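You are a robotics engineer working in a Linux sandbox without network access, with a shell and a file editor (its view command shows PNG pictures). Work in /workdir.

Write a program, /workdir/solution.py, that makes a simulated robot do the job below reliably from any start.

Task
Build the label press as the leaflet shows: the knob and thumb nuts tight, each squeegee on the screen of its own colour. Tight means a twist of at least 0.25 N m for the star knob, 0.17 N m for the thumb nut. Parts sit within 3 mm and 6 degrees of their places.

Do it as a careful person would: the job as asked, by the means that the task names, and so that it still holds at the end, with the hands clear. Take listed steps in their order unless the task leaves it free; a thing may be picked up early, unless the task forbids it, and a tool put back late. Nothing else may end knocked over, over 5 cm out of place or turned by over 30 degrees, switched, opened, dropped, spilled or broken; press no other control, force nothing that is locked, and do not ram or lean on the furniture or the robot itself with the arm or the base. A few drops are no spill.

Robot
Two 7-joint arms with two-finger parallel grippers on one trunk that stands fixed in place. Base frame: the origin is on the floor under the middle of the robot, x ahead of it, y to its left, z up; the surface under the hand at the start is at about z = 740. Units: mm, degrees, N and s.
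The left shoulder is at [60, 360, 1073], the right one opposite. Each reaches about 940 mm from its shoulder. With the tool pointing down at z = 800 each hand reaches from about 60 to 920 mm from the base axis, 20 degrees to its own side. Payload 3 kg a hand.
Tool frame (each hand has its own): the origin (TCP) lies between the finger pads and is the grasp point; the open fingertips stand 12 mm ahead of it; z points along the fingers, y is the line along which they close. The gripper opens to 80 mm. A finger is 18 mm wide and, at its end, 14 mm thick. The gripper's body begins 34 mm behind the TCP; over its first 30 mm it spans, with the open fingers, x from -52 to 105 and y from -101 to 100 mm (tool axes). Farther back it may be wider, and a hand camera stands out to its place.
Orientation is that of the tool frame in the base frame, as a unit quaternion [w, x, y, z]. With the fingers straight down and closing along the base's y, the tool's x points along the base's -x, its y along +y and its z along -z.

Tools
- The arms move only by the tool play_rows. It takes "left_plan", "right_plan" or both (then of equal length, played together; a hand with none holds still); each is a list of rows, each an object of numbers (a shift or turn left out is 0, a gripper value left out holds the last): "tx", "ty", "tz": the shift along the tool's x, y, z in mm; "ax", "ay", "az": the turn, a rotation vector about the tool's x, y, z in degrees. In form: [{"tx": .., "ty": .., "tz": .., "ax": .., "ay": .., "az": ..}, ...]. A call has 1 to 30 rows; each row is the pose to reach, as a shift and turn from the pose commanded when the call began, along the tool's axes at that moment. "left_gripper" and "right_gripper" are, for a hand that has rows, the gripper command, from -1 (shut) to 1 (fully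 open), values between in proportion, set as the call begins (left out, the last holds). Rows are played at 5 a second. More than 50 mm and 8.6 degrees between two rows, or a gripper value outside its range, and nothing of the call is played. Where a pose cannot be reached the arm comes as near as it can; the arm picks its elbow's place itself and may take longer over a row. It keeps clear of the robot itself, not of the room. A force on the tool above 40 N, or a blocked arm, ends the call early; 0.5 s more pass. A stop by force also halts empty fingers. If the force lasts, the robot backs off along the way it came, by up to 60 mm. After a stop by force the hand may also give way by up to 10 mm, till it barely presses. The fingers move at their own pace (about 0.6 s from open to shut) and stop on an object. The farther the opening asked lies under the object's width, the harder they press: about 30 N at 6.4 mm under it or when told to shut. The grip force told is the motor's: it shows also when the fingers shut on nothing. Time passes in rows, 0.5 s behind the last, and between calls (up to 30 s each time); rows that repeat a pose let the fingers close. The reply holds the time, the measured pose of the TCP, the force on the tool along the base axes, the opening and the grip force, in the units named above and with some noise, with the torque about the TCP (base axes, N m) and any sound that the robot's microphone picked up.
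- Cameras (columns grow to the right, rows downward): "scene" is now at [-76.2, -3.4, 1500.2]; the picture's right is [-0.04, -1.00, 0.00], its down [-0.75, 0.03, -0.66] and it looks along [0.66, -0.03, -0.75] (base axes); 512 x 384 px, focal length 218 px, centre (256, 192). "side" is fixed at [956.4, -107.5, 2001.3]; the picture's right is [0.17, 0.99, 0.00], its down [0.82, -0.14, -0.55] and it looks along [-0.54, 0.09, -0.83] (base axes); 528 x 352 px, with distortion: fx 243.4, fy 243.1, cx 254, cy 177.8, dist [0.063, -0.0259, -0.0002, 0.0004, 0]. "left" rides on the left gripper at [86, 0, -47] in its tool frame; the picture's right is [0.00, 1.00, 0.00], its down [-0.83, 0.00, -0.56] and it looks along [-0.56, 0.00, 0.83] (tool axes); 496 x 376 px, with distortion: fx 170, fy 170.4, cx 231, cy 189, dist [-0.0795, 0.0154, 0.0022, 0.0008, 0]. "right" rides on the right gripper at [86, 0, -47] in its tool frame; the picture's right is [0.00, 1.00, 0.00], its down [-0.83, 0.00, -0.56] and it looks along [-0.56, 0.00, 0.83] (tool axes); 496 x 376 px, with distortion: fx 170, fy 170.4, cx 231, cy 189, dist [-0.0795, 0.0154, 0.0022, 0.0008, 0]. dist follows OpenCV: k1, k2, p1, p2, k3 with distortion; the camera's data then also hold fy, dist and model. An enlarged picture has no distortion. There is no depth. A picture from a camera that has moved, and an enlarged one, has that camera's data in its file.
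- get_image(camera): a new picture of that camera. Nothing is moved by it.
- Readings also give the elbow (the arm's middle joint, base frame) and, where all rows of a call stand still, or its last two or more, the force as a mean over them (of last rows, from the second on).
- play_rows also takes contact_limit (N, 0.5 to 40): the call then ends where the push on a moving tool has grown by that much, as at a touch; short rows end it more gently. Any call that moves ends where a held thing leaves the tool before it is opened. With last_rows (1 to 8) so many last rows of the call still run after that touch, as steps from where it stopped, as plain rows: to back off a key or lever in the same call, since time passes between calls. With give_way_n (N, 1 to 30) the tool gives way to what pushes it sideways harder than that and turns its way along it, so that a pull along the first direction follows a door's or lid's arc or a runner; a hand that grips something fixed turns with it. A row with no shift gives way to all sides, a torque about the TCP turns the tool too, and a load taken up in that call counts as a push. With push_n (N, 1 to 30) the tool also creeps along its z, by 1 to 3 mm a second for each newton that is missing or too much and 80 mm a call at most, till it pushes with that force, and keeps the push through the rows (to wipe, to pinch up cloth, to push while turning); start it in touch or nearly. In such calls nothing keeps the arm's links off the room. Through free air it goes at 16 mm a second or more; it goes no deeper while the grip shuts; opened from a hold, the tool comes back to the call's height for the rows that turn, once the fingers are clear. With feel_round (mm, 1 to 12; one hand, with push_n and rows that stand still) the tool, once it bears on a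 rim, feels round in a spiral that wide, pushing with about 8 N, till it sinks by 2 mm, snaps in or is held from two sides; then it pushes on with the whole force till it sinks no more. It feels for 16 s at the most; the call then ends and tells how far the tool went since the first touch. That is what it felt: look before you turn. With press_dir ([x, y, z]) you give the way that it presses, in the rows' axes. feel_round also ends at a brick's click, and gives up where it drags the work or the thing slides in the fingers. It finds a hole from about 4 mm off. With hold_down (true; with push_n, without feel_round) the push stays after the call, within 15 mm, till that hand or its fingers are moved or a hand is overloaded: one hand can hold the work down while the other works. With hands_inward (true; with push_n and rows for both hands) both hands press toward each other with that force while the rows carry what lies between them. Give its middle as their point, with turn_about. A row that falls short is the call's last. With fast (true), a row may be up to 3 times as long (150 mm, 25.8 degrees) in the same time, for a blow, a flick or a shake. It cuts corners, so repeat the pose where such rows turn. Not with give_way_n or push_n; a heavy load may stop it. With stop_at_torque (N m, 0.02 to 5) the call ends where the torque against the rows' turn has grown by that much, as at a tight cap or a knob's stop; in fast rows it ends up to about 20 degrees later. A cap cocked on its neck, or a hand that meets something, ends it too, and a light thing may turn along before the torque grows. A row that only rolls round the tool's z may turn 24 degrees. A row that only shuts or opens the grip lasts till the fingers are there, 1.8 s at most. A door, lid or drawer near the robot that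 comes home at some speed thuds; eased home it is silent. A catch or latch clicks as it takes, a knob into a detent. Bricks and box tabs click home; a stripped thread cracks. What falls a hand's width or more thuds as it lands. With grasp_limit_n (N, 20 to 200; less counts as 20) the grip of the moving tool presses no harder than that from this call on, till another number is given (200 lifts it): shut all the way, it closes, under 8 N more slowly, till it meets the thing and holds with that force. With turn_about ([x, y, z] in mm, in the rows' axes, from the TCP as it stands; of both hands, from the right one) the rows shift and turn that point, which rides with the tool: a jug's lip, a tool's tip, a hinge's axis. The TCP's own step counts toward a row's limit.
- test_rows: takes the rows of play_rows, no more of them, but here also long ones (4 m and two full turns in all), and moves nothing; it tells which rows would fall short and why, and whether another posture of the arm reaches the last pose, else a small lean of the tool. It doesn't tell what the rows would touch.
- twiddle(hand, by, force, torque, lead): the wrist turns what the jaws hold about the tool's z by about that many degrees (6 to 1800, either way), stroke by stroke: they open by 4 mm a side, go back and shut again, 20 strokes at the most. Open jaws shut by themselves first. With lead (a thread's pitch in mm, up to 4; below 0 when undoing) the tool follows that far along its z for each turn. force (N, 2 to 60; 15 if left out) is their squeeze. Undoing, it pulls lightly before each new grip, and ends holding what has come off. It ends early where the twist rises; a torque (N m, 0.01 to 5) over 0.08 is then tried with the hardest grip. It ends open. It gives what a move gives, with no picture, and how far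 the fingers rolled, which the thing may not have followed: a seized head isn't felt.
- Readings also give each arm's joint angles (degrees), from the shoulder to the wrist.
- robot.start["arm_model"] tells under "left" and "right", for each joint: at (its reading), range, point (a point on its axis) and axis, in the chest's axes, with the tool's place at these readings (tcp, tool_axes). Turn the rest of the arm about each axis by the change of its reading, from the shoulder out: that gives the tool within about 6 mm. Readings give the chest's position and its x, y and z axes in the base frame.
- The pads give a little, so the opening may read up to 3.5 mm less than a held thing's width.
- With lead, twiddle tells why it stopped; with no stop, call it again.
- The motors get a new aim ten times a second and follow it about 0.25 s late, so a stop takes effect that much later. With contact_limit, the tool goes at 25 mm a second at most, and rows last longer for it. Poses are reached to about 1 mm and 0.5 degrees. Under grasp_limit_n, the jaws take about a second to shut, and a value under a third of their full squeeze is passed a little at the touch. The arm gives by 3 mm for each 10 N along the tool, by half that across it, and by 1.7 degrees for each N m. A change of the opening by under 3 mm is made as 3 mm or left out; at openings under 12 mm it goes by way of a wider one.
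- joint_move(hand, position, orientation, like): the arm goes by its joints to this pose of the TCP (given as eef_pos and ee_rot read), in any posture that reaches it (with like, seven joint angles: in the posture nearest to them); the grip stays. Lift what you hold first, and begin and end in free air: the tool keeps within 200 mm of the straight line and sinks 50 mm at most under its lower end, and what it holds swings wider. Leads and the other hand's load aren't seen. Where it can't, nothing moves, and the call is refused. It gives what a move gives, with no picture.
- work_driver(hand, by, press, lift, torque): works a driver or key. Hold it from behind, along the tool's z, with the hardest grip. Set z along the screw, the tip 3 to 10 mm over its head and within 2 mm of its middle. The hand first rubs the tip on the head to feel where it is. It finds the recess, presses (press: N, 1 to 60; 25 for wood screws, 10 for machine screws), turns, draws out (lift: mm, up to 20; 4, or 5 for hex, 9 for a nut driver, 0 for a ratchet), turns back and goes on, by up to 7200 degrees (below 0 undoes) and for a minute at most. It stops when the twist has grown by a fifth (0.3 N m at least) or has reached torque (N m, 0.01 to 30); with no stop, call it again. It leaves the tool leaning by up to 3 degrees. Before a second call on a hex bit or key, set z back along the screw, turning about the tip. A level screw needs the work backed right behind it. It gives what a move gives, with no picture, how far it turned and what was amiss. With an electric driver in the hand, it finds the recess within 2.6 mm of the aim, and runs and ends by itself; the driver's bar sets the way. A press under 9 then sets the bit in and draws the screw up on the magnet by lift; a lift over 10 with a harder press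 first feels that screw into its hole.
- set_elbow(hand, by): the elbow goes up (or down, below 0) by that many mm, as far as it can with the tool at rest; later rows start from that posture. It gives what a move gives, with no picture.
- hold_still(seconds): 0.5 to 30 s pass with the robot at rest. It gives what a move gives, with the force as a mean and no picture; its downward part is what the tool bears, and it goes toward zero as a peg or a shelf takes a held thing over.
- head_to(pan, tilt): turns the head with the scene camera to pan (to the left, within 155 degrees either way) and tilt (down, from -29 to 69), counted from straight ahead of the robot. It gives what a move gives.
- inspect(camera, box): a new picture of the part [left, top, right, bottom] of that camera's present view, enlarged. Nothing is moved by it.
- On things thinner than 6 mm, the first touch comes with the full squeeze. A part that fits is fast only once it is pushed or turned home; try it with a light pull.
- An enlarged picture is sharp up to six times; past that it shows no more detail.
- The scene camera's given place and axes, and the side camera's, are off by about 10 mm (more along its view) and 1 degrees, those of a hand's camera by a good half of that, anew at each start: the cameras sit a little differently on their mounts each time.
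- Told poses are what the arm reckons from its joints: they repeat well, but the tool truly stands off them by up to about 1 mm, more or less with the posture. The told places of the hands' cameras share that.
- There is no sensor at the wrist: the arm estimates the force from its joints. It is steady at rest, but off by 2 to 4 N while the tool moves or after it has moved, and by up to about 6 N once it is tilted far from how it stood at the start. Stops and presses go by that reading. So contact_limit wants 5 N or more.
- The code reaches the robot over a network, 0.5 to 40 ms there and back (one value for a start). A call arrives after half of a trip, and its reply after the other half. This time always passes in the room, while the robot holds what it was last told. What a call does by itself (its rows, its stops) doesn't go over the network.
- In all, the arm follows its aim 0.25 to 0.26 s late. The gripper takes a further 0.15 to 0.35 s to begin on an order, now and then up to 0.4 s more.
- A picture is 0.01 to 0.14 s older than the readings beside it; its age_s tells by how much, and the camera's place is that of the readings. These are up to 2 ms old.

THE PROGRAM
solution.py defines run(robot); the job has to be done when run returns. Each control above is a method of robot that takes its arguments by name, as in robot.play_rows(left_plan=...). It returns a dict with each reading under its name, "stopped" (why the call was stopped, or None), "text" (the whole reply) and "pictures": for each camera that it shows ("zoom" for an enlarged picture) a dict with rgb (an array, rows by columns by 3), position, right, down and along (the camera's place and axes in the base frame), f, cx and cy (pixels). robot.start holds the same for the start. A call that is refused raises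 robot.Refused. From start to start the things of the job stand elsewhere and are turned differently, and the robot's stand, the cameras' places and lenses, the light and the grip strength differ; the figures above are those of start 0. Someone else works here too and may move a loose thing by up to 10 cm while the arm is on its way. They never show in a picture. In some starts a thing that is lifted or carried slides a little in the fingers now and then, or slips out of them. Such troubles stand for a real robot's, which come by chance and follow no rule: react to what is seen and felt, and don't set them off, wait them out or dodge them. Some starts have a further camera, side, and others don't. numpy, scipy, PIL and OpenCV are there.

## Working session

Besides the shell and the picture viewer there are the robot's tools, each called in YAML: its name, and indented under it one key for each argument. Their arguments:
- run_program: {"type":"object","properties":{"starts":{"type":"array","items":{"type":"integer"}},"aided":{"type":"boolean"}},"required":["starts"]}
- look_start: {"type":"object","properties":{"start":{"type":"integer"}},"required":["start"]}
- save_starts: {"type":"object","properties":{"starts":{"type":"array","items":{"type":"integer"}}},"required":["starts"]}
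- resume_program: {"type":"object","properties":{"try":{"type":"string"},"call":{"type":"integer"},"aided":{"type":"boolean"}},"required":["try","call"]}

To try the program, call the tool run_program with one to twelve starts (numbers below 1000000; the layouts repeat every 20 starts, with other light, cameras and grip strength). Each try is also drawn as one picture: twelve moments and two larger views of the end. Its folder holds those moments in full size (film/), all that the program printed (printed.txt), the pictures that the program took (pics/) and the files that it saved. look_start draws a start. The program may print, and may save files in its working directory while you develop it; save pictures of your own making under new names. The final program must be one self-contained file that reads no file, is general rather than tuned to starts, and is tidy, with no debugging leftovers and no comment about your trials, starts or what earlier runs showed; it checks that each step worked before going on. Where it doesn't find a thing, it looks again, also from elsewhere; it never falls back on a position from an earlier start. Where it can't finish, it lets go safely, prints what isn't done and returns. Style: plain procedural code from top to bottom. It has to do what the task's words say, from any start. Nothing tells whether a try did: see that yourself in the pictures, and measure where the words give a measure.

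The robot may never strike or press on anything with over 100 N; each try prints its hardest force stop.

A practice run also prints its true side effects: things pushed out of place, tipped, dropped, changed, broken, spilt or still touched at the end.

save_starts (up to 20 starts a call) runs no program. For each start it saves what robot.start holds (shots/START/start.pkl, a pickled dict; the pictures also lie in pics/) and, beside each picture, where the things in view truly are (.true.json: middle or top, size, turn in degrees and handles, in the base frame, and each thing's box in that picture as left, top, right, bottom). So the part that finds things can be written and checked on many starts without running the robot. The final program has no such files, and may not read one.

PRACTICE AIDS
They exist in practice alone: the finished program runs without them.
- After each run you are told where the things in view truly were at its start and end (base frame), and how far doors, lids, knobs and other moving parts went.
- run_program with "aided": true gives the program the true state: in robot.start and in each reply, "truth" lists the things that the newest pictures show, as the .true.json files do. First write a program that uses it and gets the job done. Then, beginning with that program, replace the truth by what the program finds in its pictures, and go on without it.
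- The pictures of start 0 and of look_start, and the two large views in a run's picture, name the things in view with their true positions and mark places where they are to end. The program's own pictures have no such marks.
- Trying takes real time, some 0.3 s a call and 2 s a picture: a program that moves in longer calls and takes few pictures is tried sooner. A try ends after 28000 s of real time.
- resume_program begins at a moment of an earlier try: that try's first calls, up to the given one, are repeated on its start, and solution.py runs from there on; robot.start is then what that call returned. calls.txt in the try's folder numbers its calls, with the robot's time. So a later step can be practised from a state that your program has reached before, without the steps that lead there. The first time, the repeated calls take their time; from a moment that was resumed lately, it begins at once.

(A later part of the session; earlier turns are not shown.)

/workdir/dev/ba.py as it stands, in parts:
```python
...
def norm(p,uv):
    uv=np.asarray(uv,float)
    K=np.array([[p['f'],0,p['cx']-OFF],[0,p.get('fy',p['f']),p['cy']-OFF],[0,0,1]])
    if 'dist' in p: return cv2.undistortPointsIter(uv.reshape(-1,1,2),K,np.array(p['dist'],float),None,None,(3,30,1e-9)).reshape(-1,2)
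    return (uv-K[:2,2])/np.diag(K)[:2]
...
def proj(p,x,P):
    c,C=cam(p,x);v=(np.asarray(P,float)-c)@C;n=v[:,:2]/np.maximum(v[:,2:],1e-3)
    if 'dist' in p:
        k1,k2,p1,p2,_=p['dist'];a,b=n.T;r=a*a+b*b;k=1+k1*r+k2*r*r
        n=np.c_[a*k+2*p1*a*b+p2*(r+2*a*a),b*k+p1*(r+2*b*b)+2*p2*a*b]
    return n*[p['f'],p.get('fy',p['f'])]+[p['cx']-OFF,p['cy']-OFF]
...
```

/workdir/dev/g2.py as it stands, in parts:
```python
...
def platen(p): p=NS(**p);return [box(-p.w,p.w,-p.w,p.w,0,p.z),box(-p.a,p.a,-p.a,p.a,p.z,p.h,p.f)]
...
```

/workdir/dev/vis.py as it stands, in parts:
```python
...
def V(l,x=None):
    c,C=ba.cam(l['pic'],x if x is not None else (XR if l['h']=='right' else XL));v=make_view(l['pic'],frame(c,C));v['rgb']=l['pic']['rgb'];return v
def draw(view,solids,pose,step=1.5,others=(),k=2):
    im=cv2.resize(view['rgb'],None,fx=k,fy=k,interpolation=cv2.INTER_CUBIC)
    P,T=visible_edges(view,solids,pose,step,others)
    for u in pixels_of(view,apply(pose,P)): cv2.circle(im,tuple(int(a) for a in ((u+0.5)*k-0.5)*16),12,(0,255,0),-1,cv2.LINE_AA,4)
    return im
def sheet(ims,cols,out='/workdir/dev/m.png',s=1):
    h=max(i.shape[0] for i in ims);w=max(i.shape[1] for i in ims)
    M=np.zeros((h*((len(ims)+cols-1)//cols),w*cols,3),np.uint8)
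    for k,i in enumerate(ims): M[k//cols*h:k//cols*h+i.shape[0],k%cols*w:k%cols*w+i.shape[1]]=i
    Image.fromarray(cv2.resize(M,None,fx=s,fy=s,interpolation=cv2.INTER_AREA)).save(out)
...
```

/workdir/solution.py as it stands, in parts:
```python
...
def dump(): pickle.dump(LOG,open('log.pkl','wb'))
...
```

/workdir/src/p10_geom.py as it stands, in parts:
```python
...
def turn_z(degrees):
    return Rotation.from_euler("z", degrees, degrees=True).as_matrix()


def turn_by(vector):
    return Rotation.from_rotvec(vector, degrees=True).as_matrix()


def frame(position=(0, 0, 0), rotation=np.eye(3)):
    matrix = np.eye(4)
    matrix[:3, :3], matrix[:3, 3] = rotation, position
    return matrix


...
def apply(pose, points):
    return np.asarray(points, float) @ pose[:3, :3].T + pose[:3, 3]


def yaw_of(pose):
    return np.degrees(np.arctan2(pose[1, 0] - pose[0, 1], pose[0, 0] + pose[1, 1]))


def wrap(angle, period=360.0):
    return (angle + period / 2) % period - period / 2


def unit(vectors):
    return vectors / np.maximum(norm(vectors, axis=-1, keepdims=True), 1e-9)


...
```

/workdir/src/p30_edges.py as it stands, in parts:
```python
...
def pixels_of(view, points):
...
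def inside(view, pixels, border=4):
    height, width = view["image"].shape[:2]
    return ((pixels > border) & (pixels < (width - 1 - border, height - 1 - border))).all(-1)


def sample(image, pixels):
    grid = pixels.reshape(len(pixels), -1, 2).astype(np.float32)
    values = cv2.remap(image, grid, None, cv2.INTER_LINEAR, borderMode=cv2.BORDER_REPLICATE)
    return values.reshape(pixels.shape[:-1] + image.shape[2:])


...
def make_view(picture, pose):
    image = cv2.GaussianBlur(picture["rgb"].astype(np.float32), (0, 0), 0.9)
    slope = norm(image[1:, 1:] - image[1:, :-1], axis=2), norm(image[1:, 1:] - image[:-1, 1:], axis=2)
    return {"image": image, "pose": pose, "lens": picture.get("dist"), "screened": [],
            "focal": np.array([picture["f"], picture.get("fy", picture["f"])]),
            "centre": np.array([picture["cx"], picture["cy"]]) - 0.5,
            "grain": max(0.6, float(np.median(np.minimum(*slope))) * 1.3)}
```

View /workdir/dev/m.png

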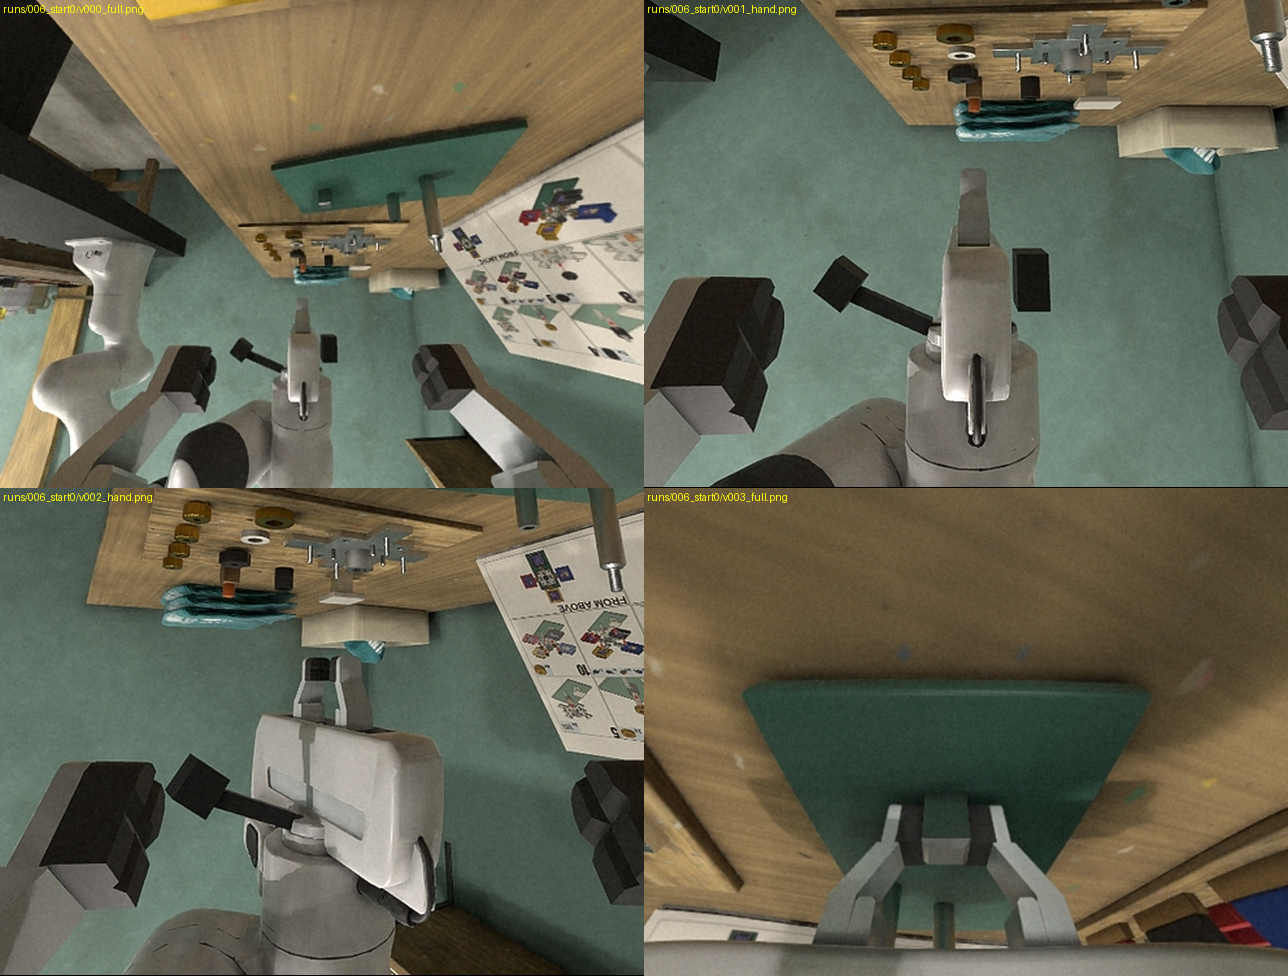

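```bash
cd /workdir; python3 - <<'E'
import sys;sys.path.insert(0,'/workdir/dev')
from ba import *
from PIL import Image,ImageDraw
ims=[]
for s in (0,1,2,5,6,8,10,13,16):
    d=pickle.load(open(f'/workdir/shots/{s}/start.pkl','rb'));p=d['pictures']['scene']
    xs=np.arange(1050,300,-2.);ys=np.arange(560,-560,-2.)
    X,Y=np.meshgrid(xs,ys,indexing='ij');uv=proj(p,np.zeros(6),np.c_[X.ravel(),Y.ravel(),np.full(X.size,740)]).astype(np.float32)
    o=cv2.remap(p['rgb'],uv[:,0].reshape(X.shape),uv[:,1].reshape(X.shape),cv2.INTER_CUBIC)
    im=Image.fromarray(o);dr=ImageDraw.Draw(im,'RGBA')
    for x in range(400,1001,100): dr.line([0,(1050-x)/2,560,(1050-x)/2],fill=(0,255,255,90));dr.text((0,(1050-x)/2),str(x))
    for y in range(-400,401,200): dr.line([(560-y)/2,0,(560-y)/2,375],fill=(0,255,255,90))
    dr.text((30,5),f'start {s}');ims.append(im)
M=Image.new('RGB',(560*3,375*3))
for k,i in enumerate(ims):M.paste(i,(k%3*560,k//3*375))
M.save('dev/m.png')
E
```

```text
(no output)
```

View /workdir/dev/m.png

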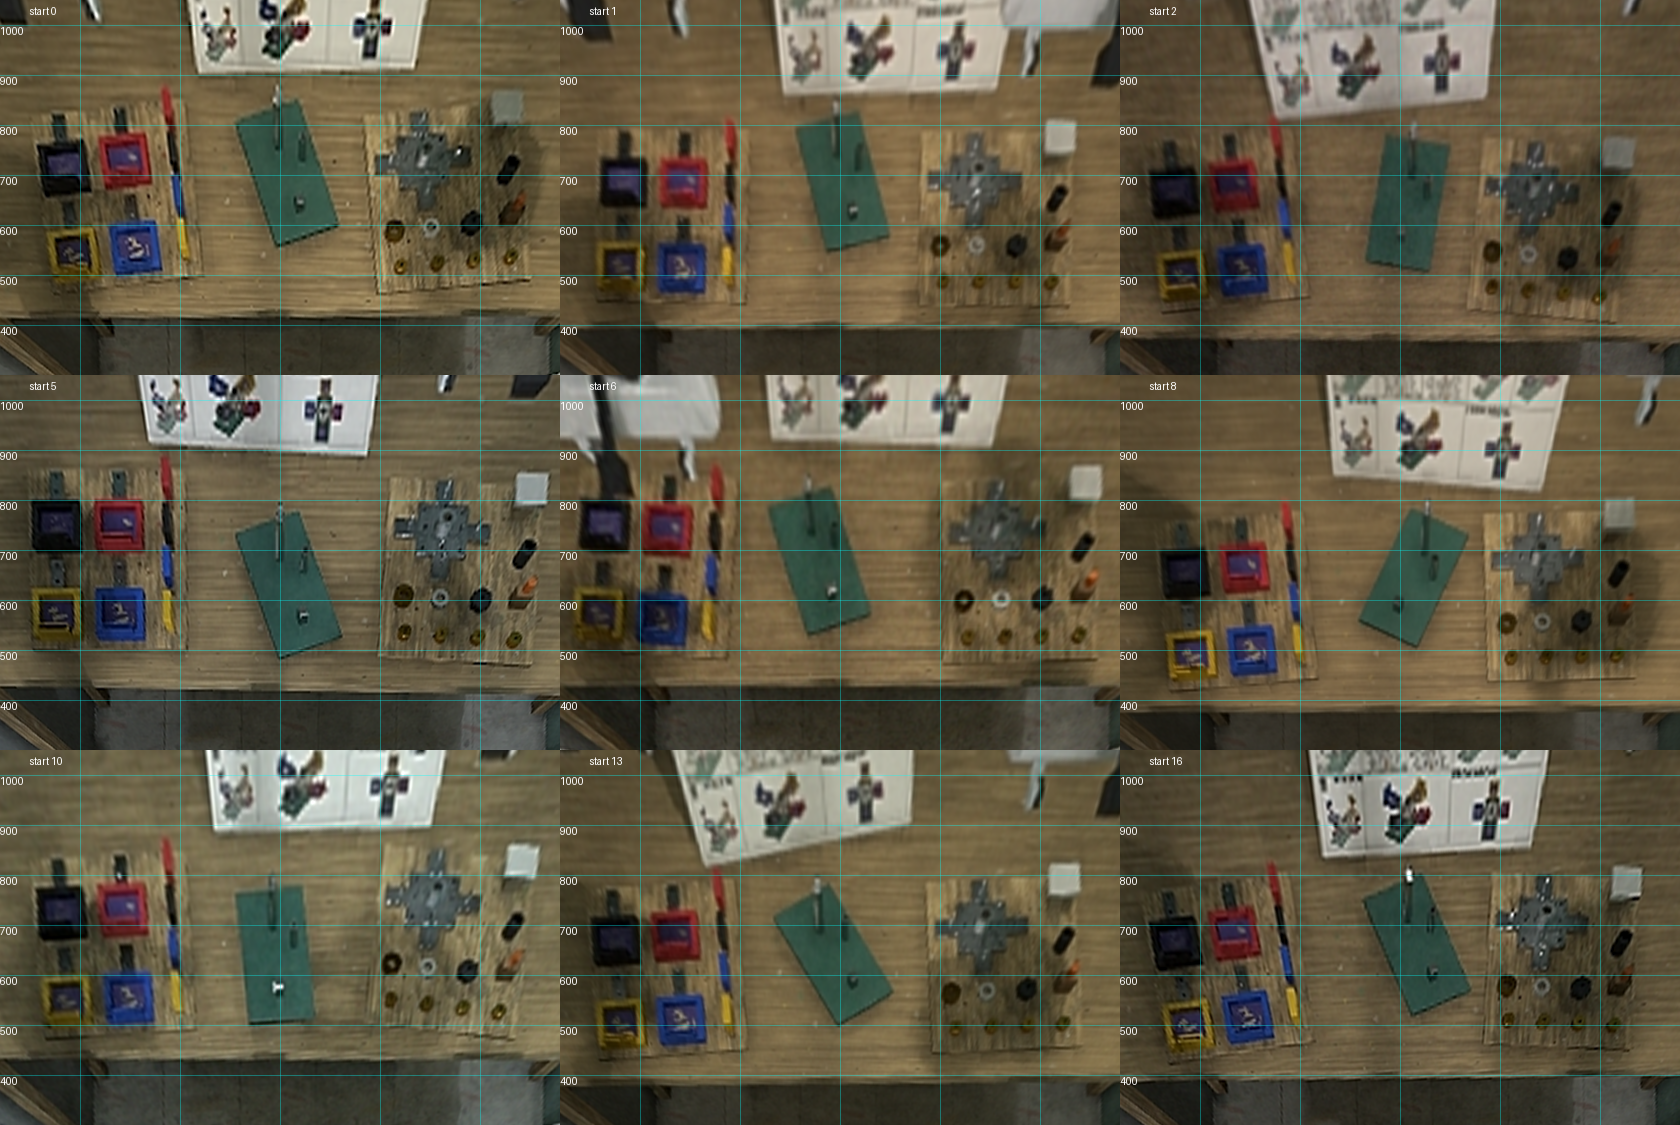

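```bash
cd /workdir/dev; cat > g3.py <<'E'
from vis import *
L6=pickle.load(open('/workdir/runs/006_start0/log.pkl','rb'))
def tool(l,h='right'):
    s=l['state'];q=s[h+'_ee_rot'];return frame(s[h+'_eef_pos'],Rotation.from_quat(q[1:]+q[:1]).as_matrix())
def hand(w):
    S=[box(-19,19,-101,101,-50,-34),box(-32,32,-101,101,-125,-50),box(-52,-27,-20,20,-80,-34),box(74,105,-14,14,-70,-34)]
    for s in(-1,1):
        a=sorted([s*w/2,s*(w/2+14)]);S.append(box(-9,9,*a,-9,12))
        a=sorted([s*(w/2+6),s*(w/2+26)]);S.append(box(-10.5,10.5,*a,-34,-9))
    return S
ims=[draw(V(L6[i]),hand(30),tool(L6[i]),step=2.5) for i in(1,2)]
ims+=[draw(V(L5[i]),hand(w)[4:],tool(L5[i]),step=.5) for i,w in((59,40),(61,0))]
sheet(ims,2,s=0.85)
E
python3 g3.py
```

```text
(no output)
```

View /workdir/dev/m.png

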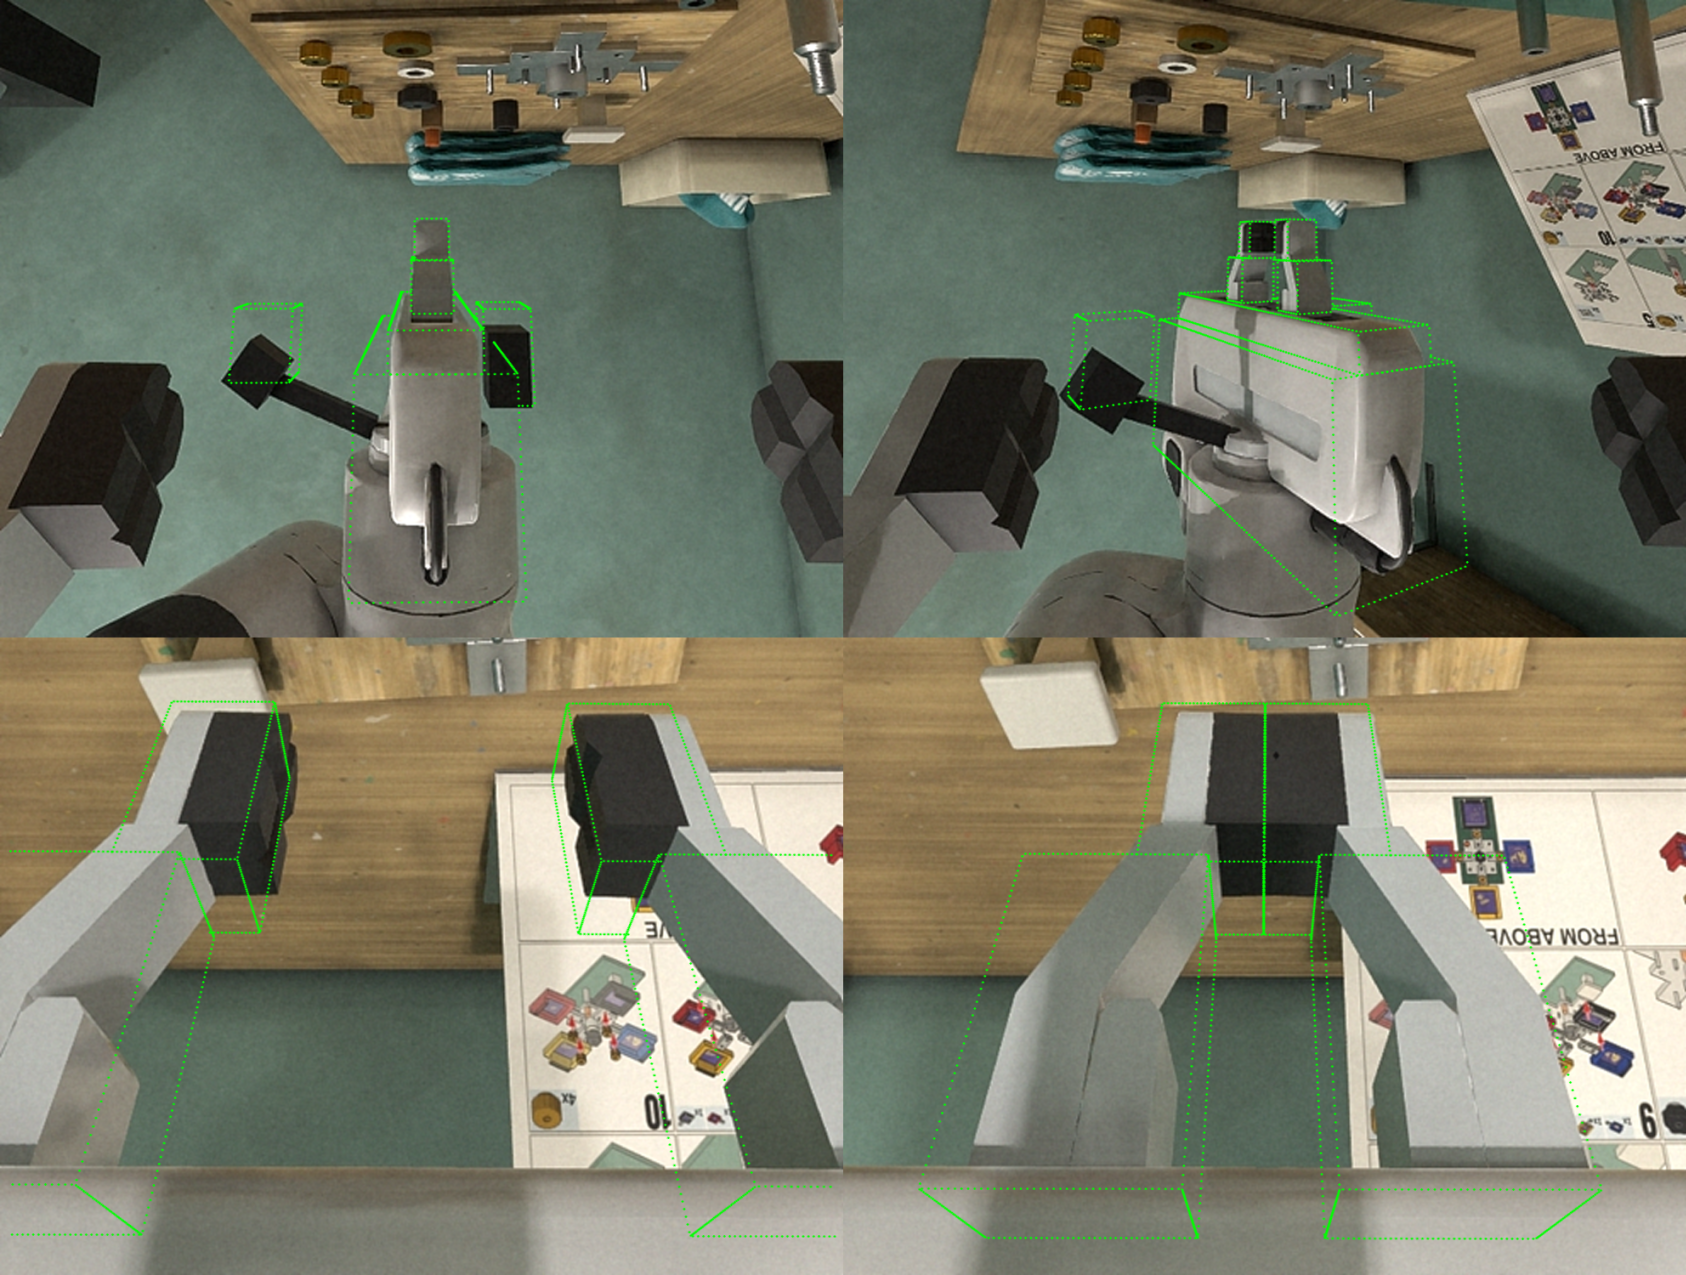

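```bash
cd /workdir
cat > src/p00_head.py <<'E'
"""Builds the label press in the leaflet's order.

Each hand calibrates its camera, finds the parts by colour and shape, and measures both the held part
and its seat just before fitting it. Lengths are in mm, angles in degrees, poses are 4 x 4 matrices.
"""
import itertools

import cv2
import numpy as np
from numpy.linalg import inv, norm
from scipy.optimize import least_squares
from scipy.spatial.transform import Rotation

UP = np.array([0.0, 0.0, 1.0])
SIDE = {"left": 1, "right": -1}
TABLE_Z, BOARD_Z = 740.0, 749.0
TRAVEL_Z = 900.0

state = {}


class Trouble(Exception):
    """A step that could not be done."""
E
cat > src/p50_motion.py <<'E'


# ---------------------------------------------------------------- moving the arms

def act(name, **arguments):
    reply = getattr(state["robot"], name)(**arguments)
    if "left_eef_pos" in reply:
        state["readings"], state["settled"] = reply, name == "hold_still"
    return reply


def reading(hand, name):
    return state["readings"][f"{hand}_{name}"]


def tool_of(hand):
    w, x, y, z = reading(hand, "ee_rot")
    return frame(reading(hand, "eef_pos"), Rotation.from_quat([x, y, z, w]).as_matrix())


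def settle():
    if not state["settled"]:
        act("hold_still", seconds=0.5)


def pointing_down(position, yaw=0.0, lean=0.0):
    """A tool pose. At yaw 0 the camera is on the robot's side; lean tips the fingers away from the camera."""
    return frame(position, turn_z(yaw) @ turn_by([0, -lean, 0]) @ np.diag([-1.0, 1.0, -1.0]))


def shifted(pose, shift):
    return frame(shift) @ pose


def shoulder_of(hand):
    return np.array([60.0, 360.0 * SIDE[hand], 1073.0])


def bearing_of(hand, position):
    away = position - shoulder_of(hand)
    return np.degrees(np.arctan2(away[1], away[0]))


def twist_of(hand, pose):
    """The turn of the last wrist joint from the middle of its range."""
    return wrap(yaw_of(pose @ pointing_down((0, 0, 0))) - bearing_of(hand, pose[:3, 3]) + 45 * SIDE[hand])


def stretch_of(hand, pose):
    """The distance from shoulder to wrist that this pose needs."""
    away = apply(inv(pose), shoulder_of(hand)) + [0, 0, 207]
    return np.hypot(norm(away[:2]) - 88, away[2])


def within_reach(hand, pose):
    return 300 < stretch_of(hand, pose) < 706 and abs(twist_of(hand, pose)) < 152


def play(hand, poses, **options):
    origin = inv(tool_of(hand))
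    rows = []
    for pose in poses:
        step = origin @ pose
        numbers = np.r_[step[:3, 3], Rotation.from_matrix(step[:3, :3]).as_rotvec(degrees=True)]
        rows.append(dict(zip(("tx", "ty", "tz", "ax", "ay", "az"), map(float, numbers))))
    return act("play_rows", **{hand + "_plan": rows}, **options)


def move(hand, goal, step=40.0, **options):
    """Goes straight to the pose, turning the way the wrist allows. Returns why it was stopped, if it was."""
    for _ in range(8):
        start = tool_of(hand)
        yaw = (twist_of(hand, goal) + bearing_of(hand, goal[:3, 3])
               - twist_of(hand, start) - bearing_of(hand, start[:3, 3]))
        tilt = Rotation.from_matrix(start[:3, :3].T @ turn_z(-yaw) @ goal[:3, :3]).as_rotvec(degrees=True)
        shift = goal[:3, 3] - start[:3, 3]
        count = int(max(norm(shift) / step, np.hypot(yaw, norm(tilt)) / 7.5)) + 1
        shares = np.arange(1, min(count, 22) + 1) / count
        reply = play(hand, [frame(start[:3, 3] + s * shift, turn_z(s * yaw) @ start[:3, :3] @ turn_by(s * tilt))
                            for s in shares], **options)
        if reply["stopped"] or count <= 22:
            break
    return reply["stopped"]


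def miss_of(hand, goal):
    error = inv(tool_of(hand)) @ goal
    return norm(error[:3, 3]), np.degrees(Rotation.from_matrix(error[:3, :3]).magnitude())


def move_exactly(hand, goal):
    for _ in range(3):
        move(hand, goal, 15.0)
        settle()
        if np.abs(tool_of(hand) - goal)[:3, 3].max() < 0.65 and miss_of(hand, goal)[1] < 0.55:
            break


def rise(hand, height=TRAVEL_Z):
    here = tool_of(hand)
    if here[2, 3] < height - 5:
        move(hand, shifted(here, (height - here[2, 3]) * UP), 25.0)


def travel(hand, goal, height=TRAVEL_Z):
    """Goes up, across at a safe height and down to the pose."""
    rise(hand, height)
    above = shifted(goal, max(0.0, height - goal[2, 3]) * UP)
    for pose in (above, goal)[:1 + (goal[2, 3] < height)]:
        stopped = move(hand, pose, 35.0)
        if not stopped and miss_of(hand, pose)[0] > 6:
            stopped = move(hand, pose, 25.0)
        if stopped or miss_of(hand, pose)[0] > 6 or miss_of(hand, pose)[1] > 5:
            raise Trouble(f"the {hand} hand did not get to where it was sent ({stopped})")


def set_jaws(hand, opening):
    act("play_rows", **{hand + "_plan": [{"tz": 0.0}] * 4, hand + "_gripper": float(np.clip(opening / 40 - 1, -1, 1))})
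    return reading(hand, "gripper_width")


def park(hand):
    travel(hand, pointing_down((430, 400 * SIDE[hand], 1030)))
E
cat > src/p60_camera.py <<'E'


# ---------------------------------------------------------------- the hand cameras

def camera_of(hand):
    return tool_of(hand) @ state["mount"][hand]


def photograph(hand, points):
    """An enlarged picture that takes in these points."""
    settle()
    wide = dict(state["wide"][hand], pose=camera_of(hand))
    pixels = pixels_of(wide, points)
    size = np.array(wide["image"].shape[1::-1], float)
    span = size * np.clip((np.ptp(pixels, axis=0) / size).max(), 1 / 6, 0.95)
    corner = np.clip((pixels.min(0) + pixels.max(0) - span) / 2, 0, size - span)
    reply = act("inspect", camera=hand, box=[int(round(v)) for v in np.r_[corner, corner + span]])
    view = make_view(reply["pictures"]["zoom"], wide["pose"])
    view["tool"] = tool_of(hand)
    view["screened"] = [(hand_solids(reading(hand, "gripper_width")), view["tool"], 1.2)]
    return view


def ring_round(centre, radius):
    angles = np.radians(np.arange(0, 360, 30))
    return centre + radius * np.c_[np.cos(angles), np.sin(angles), 0 * angles]


def viewpoint(hand, target, distance, yaw=0.0, slant=15.0, lean=0.0):
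    """The tool pose whose camera sees the target from this distance, slant degrees off the tool's axis."""
    pose = pointing_down((0, 0, 0), yaw, lean)
    sight = np.array([-np.sin(np.radians(slant)), 0, np.cos(np.radians(slant))])
    return shifted(pose, target - apply(pose, state["mount"][hand][:3, 3] + distance * sight))


def rays_of(view, pixels):
    flat_rays = (np.asarray(pixels, float) - view["centre"]) / view["focal"]
    return unit(np.c_[flat_rays, np.ones(len(flat_rays))])


def on_level(view, pixels, height):
    rays = rays_of(view, pixels) @ view["pose"][:3, :3].T
    return view["pose"][:3, 3] + rays * ((height - view["pose"][2, 3]) / np.minimum(rays[:, 2:], -0.05))


def texture_marks(view, middle):
    """SIFT marks of the table, taken from the picture as it would look from straight above."""
    steps = np.arange(-220, 220, 0.8)
    x, y = np.meshgrid(middle[0] + steps, middle[1] + steps)
    pixels = pixels_of(view, np.dstack([x, y, np.full(x.shape, BOARD_Z)]))
    grey = cv2.cvtColor(sample(view["image"], pixels).astype(np.uint8), cv2.COLOR_RGB2GRAY)
    mask = inside(view, pixels, 12).astype(np.uint8)
    marks, codes = cv2.SIFT_create(1500, contrastThreshold=0.008, enable_precise_upscale=True).detectAndCompute(grey, mask)
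    places = middle + np.array([(steps[0] + 0.8 * m.pt[0], steps[0] + 0.8 * m.pt[1], 0) for m in marks])
    return places, rays_of(view, pixels_of(view, places)), codes


def mount_from_texture(views, middle, mount):
    """The camera's pose on the hand that makes the rays to the same marks meet."""
    pairs = []
    for (one, a), (two, b) in itertools.combinations([(v["tool"], texture_marks(v, middle)) for v in views], 2):
        found = [(m.queryIdx, m.trainIdx) for m, second in cv2.BFMatcher().knnMatch(a[2], b[2], k=2)
                 if m.distance < 0.78 * second.distance and norm(a[0][m.queryIdx] - b[0][m.trainIdx]) < 45]
        if found:
            i, j = np.array(found).T
            pairs.append((one, a[1][i], two, b[1][j]))

    def gaps(change):
        trial = mount @ frame(change[:3], turn_by(change[3:]))
        misses = [change / [40, 40, 40, 4, 4, 4]]
        for one, rays_one, two, rays_two in pairs:
            one, two = one @ trial, two @ trial
            misses.append(unit(np.cross(rays_one @ one[:3, :3].T, rays_two @ two[:3, :3].T)) @ (two - one)[:3, 3])
        return np.concatenate(misses)

    change = np.zeros(6)
    for scale in (4.0, 1.5, 0.5):
        change = least_squares(gaps, change, loss="cauchy", f_scale=scale).x
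    return mount @ frame(change[:3], turn_by(change[3:])), int((np.abs(gaps(change)) < 1.0).sum())


def tray_middle(hand):
    return np.array([620.0, 310.0 * SIDE[hand], BOARD_Z])


def survey(hand):
    """Pictures of this hand's side of the table from several wrist turns."""
    views = []
    for distance, yaw, slant, lean in ((330, 0, 12, 0), (280, 85, 22, 0), (280, 165, 18, 0),
                                       (270, 60, 30, -15), (270, -55, 25, 0), (290, 0, 15, 22)):
        travel(hand, viewpoint(hand, tray_middle(hand), distance, -yaw * SIDE[hand], slant, lean))
        act("hold_still", seconds=1.0)
        views.append(photograph(hand, ring_round(tray_middle(hand), 0.58 * distance)))
    return views
E
cat > src/p20_parts.py <<'E'


def hand_solids(opening):
    solids = [box(-20, 20, -101, 101, -130, -34), box(-53, -20, -22, 22, -90, -45), rod(0, 0, 48, -230, -100)]
    for low, high, near, far in ((0, 14, 12, -6), (3, 18, -6, -14), (6, 26, -14, -34)):
        solids += [box(-9.5, 9.5, opening / 2 + low, opening / 2 + high, far, near),
                   box(-9.5, 9.5, -opening / 2 - high, -opening / 2 - low, far, near)]
    return solids
E
cat > dev/e4.py <<'E'

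def run(robot):
    import pickle
    state.update(robot=robot, readings=robot.start, settled=True, mount={}, wide={})
    for hand in SIDE:
        p = robot.start["pictures"][hand]
        axes = tool_of(hand)[:3, :3].T @ np.array([p["right"], p["down"], p["along"]]).T
        state["mount"][hand] = frame((86, 0, -47), Rotation.from_matrix(axes).as_matrix())
        state["wide"][hand] = make_view(p, None)
    global make_view_0
    out = {"mount": state["mount"], "truth": robot.start.get("truth")}
    mv = make_view
    def keep(p, pose): return dict(mv(p, pose), pic=p)
    globals()["make_view"] = keep
    park("left")
    for hand in ("right", "left"):
        vs = survey(hand)
        for w in (30, 0):
            set_jaws(hand, w)
            vs.append(photograph(hand, apply(tool_of(hand), ring_round(np.zeros(3), 42))))
            vs[-1]["w"] = reading(hand, "gripper_width")
        if hand == "right":
            travel(hand, viewpoint(hand, np.array([630, 0, 750.]), 300, 20, 15))
            vs.append(photograph(hand, ring_round(np.array([630, 0, 750.]), 200)))
        park(hand)
        for v in vs: del v["image"]
        out[hand] = vs
    out["leaflet"] = act("inspect", camera="scene", box=[190, 60, 330, 200])["pictures"]["zoom"]
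    pickle.dump(out, open("survey.pkl", "wb"))
E
cat src/p00* src/p10* src/p20* src/p30* src/p50* src/p60* dev/e4.py > solution.py
```

```text
(no output)
```

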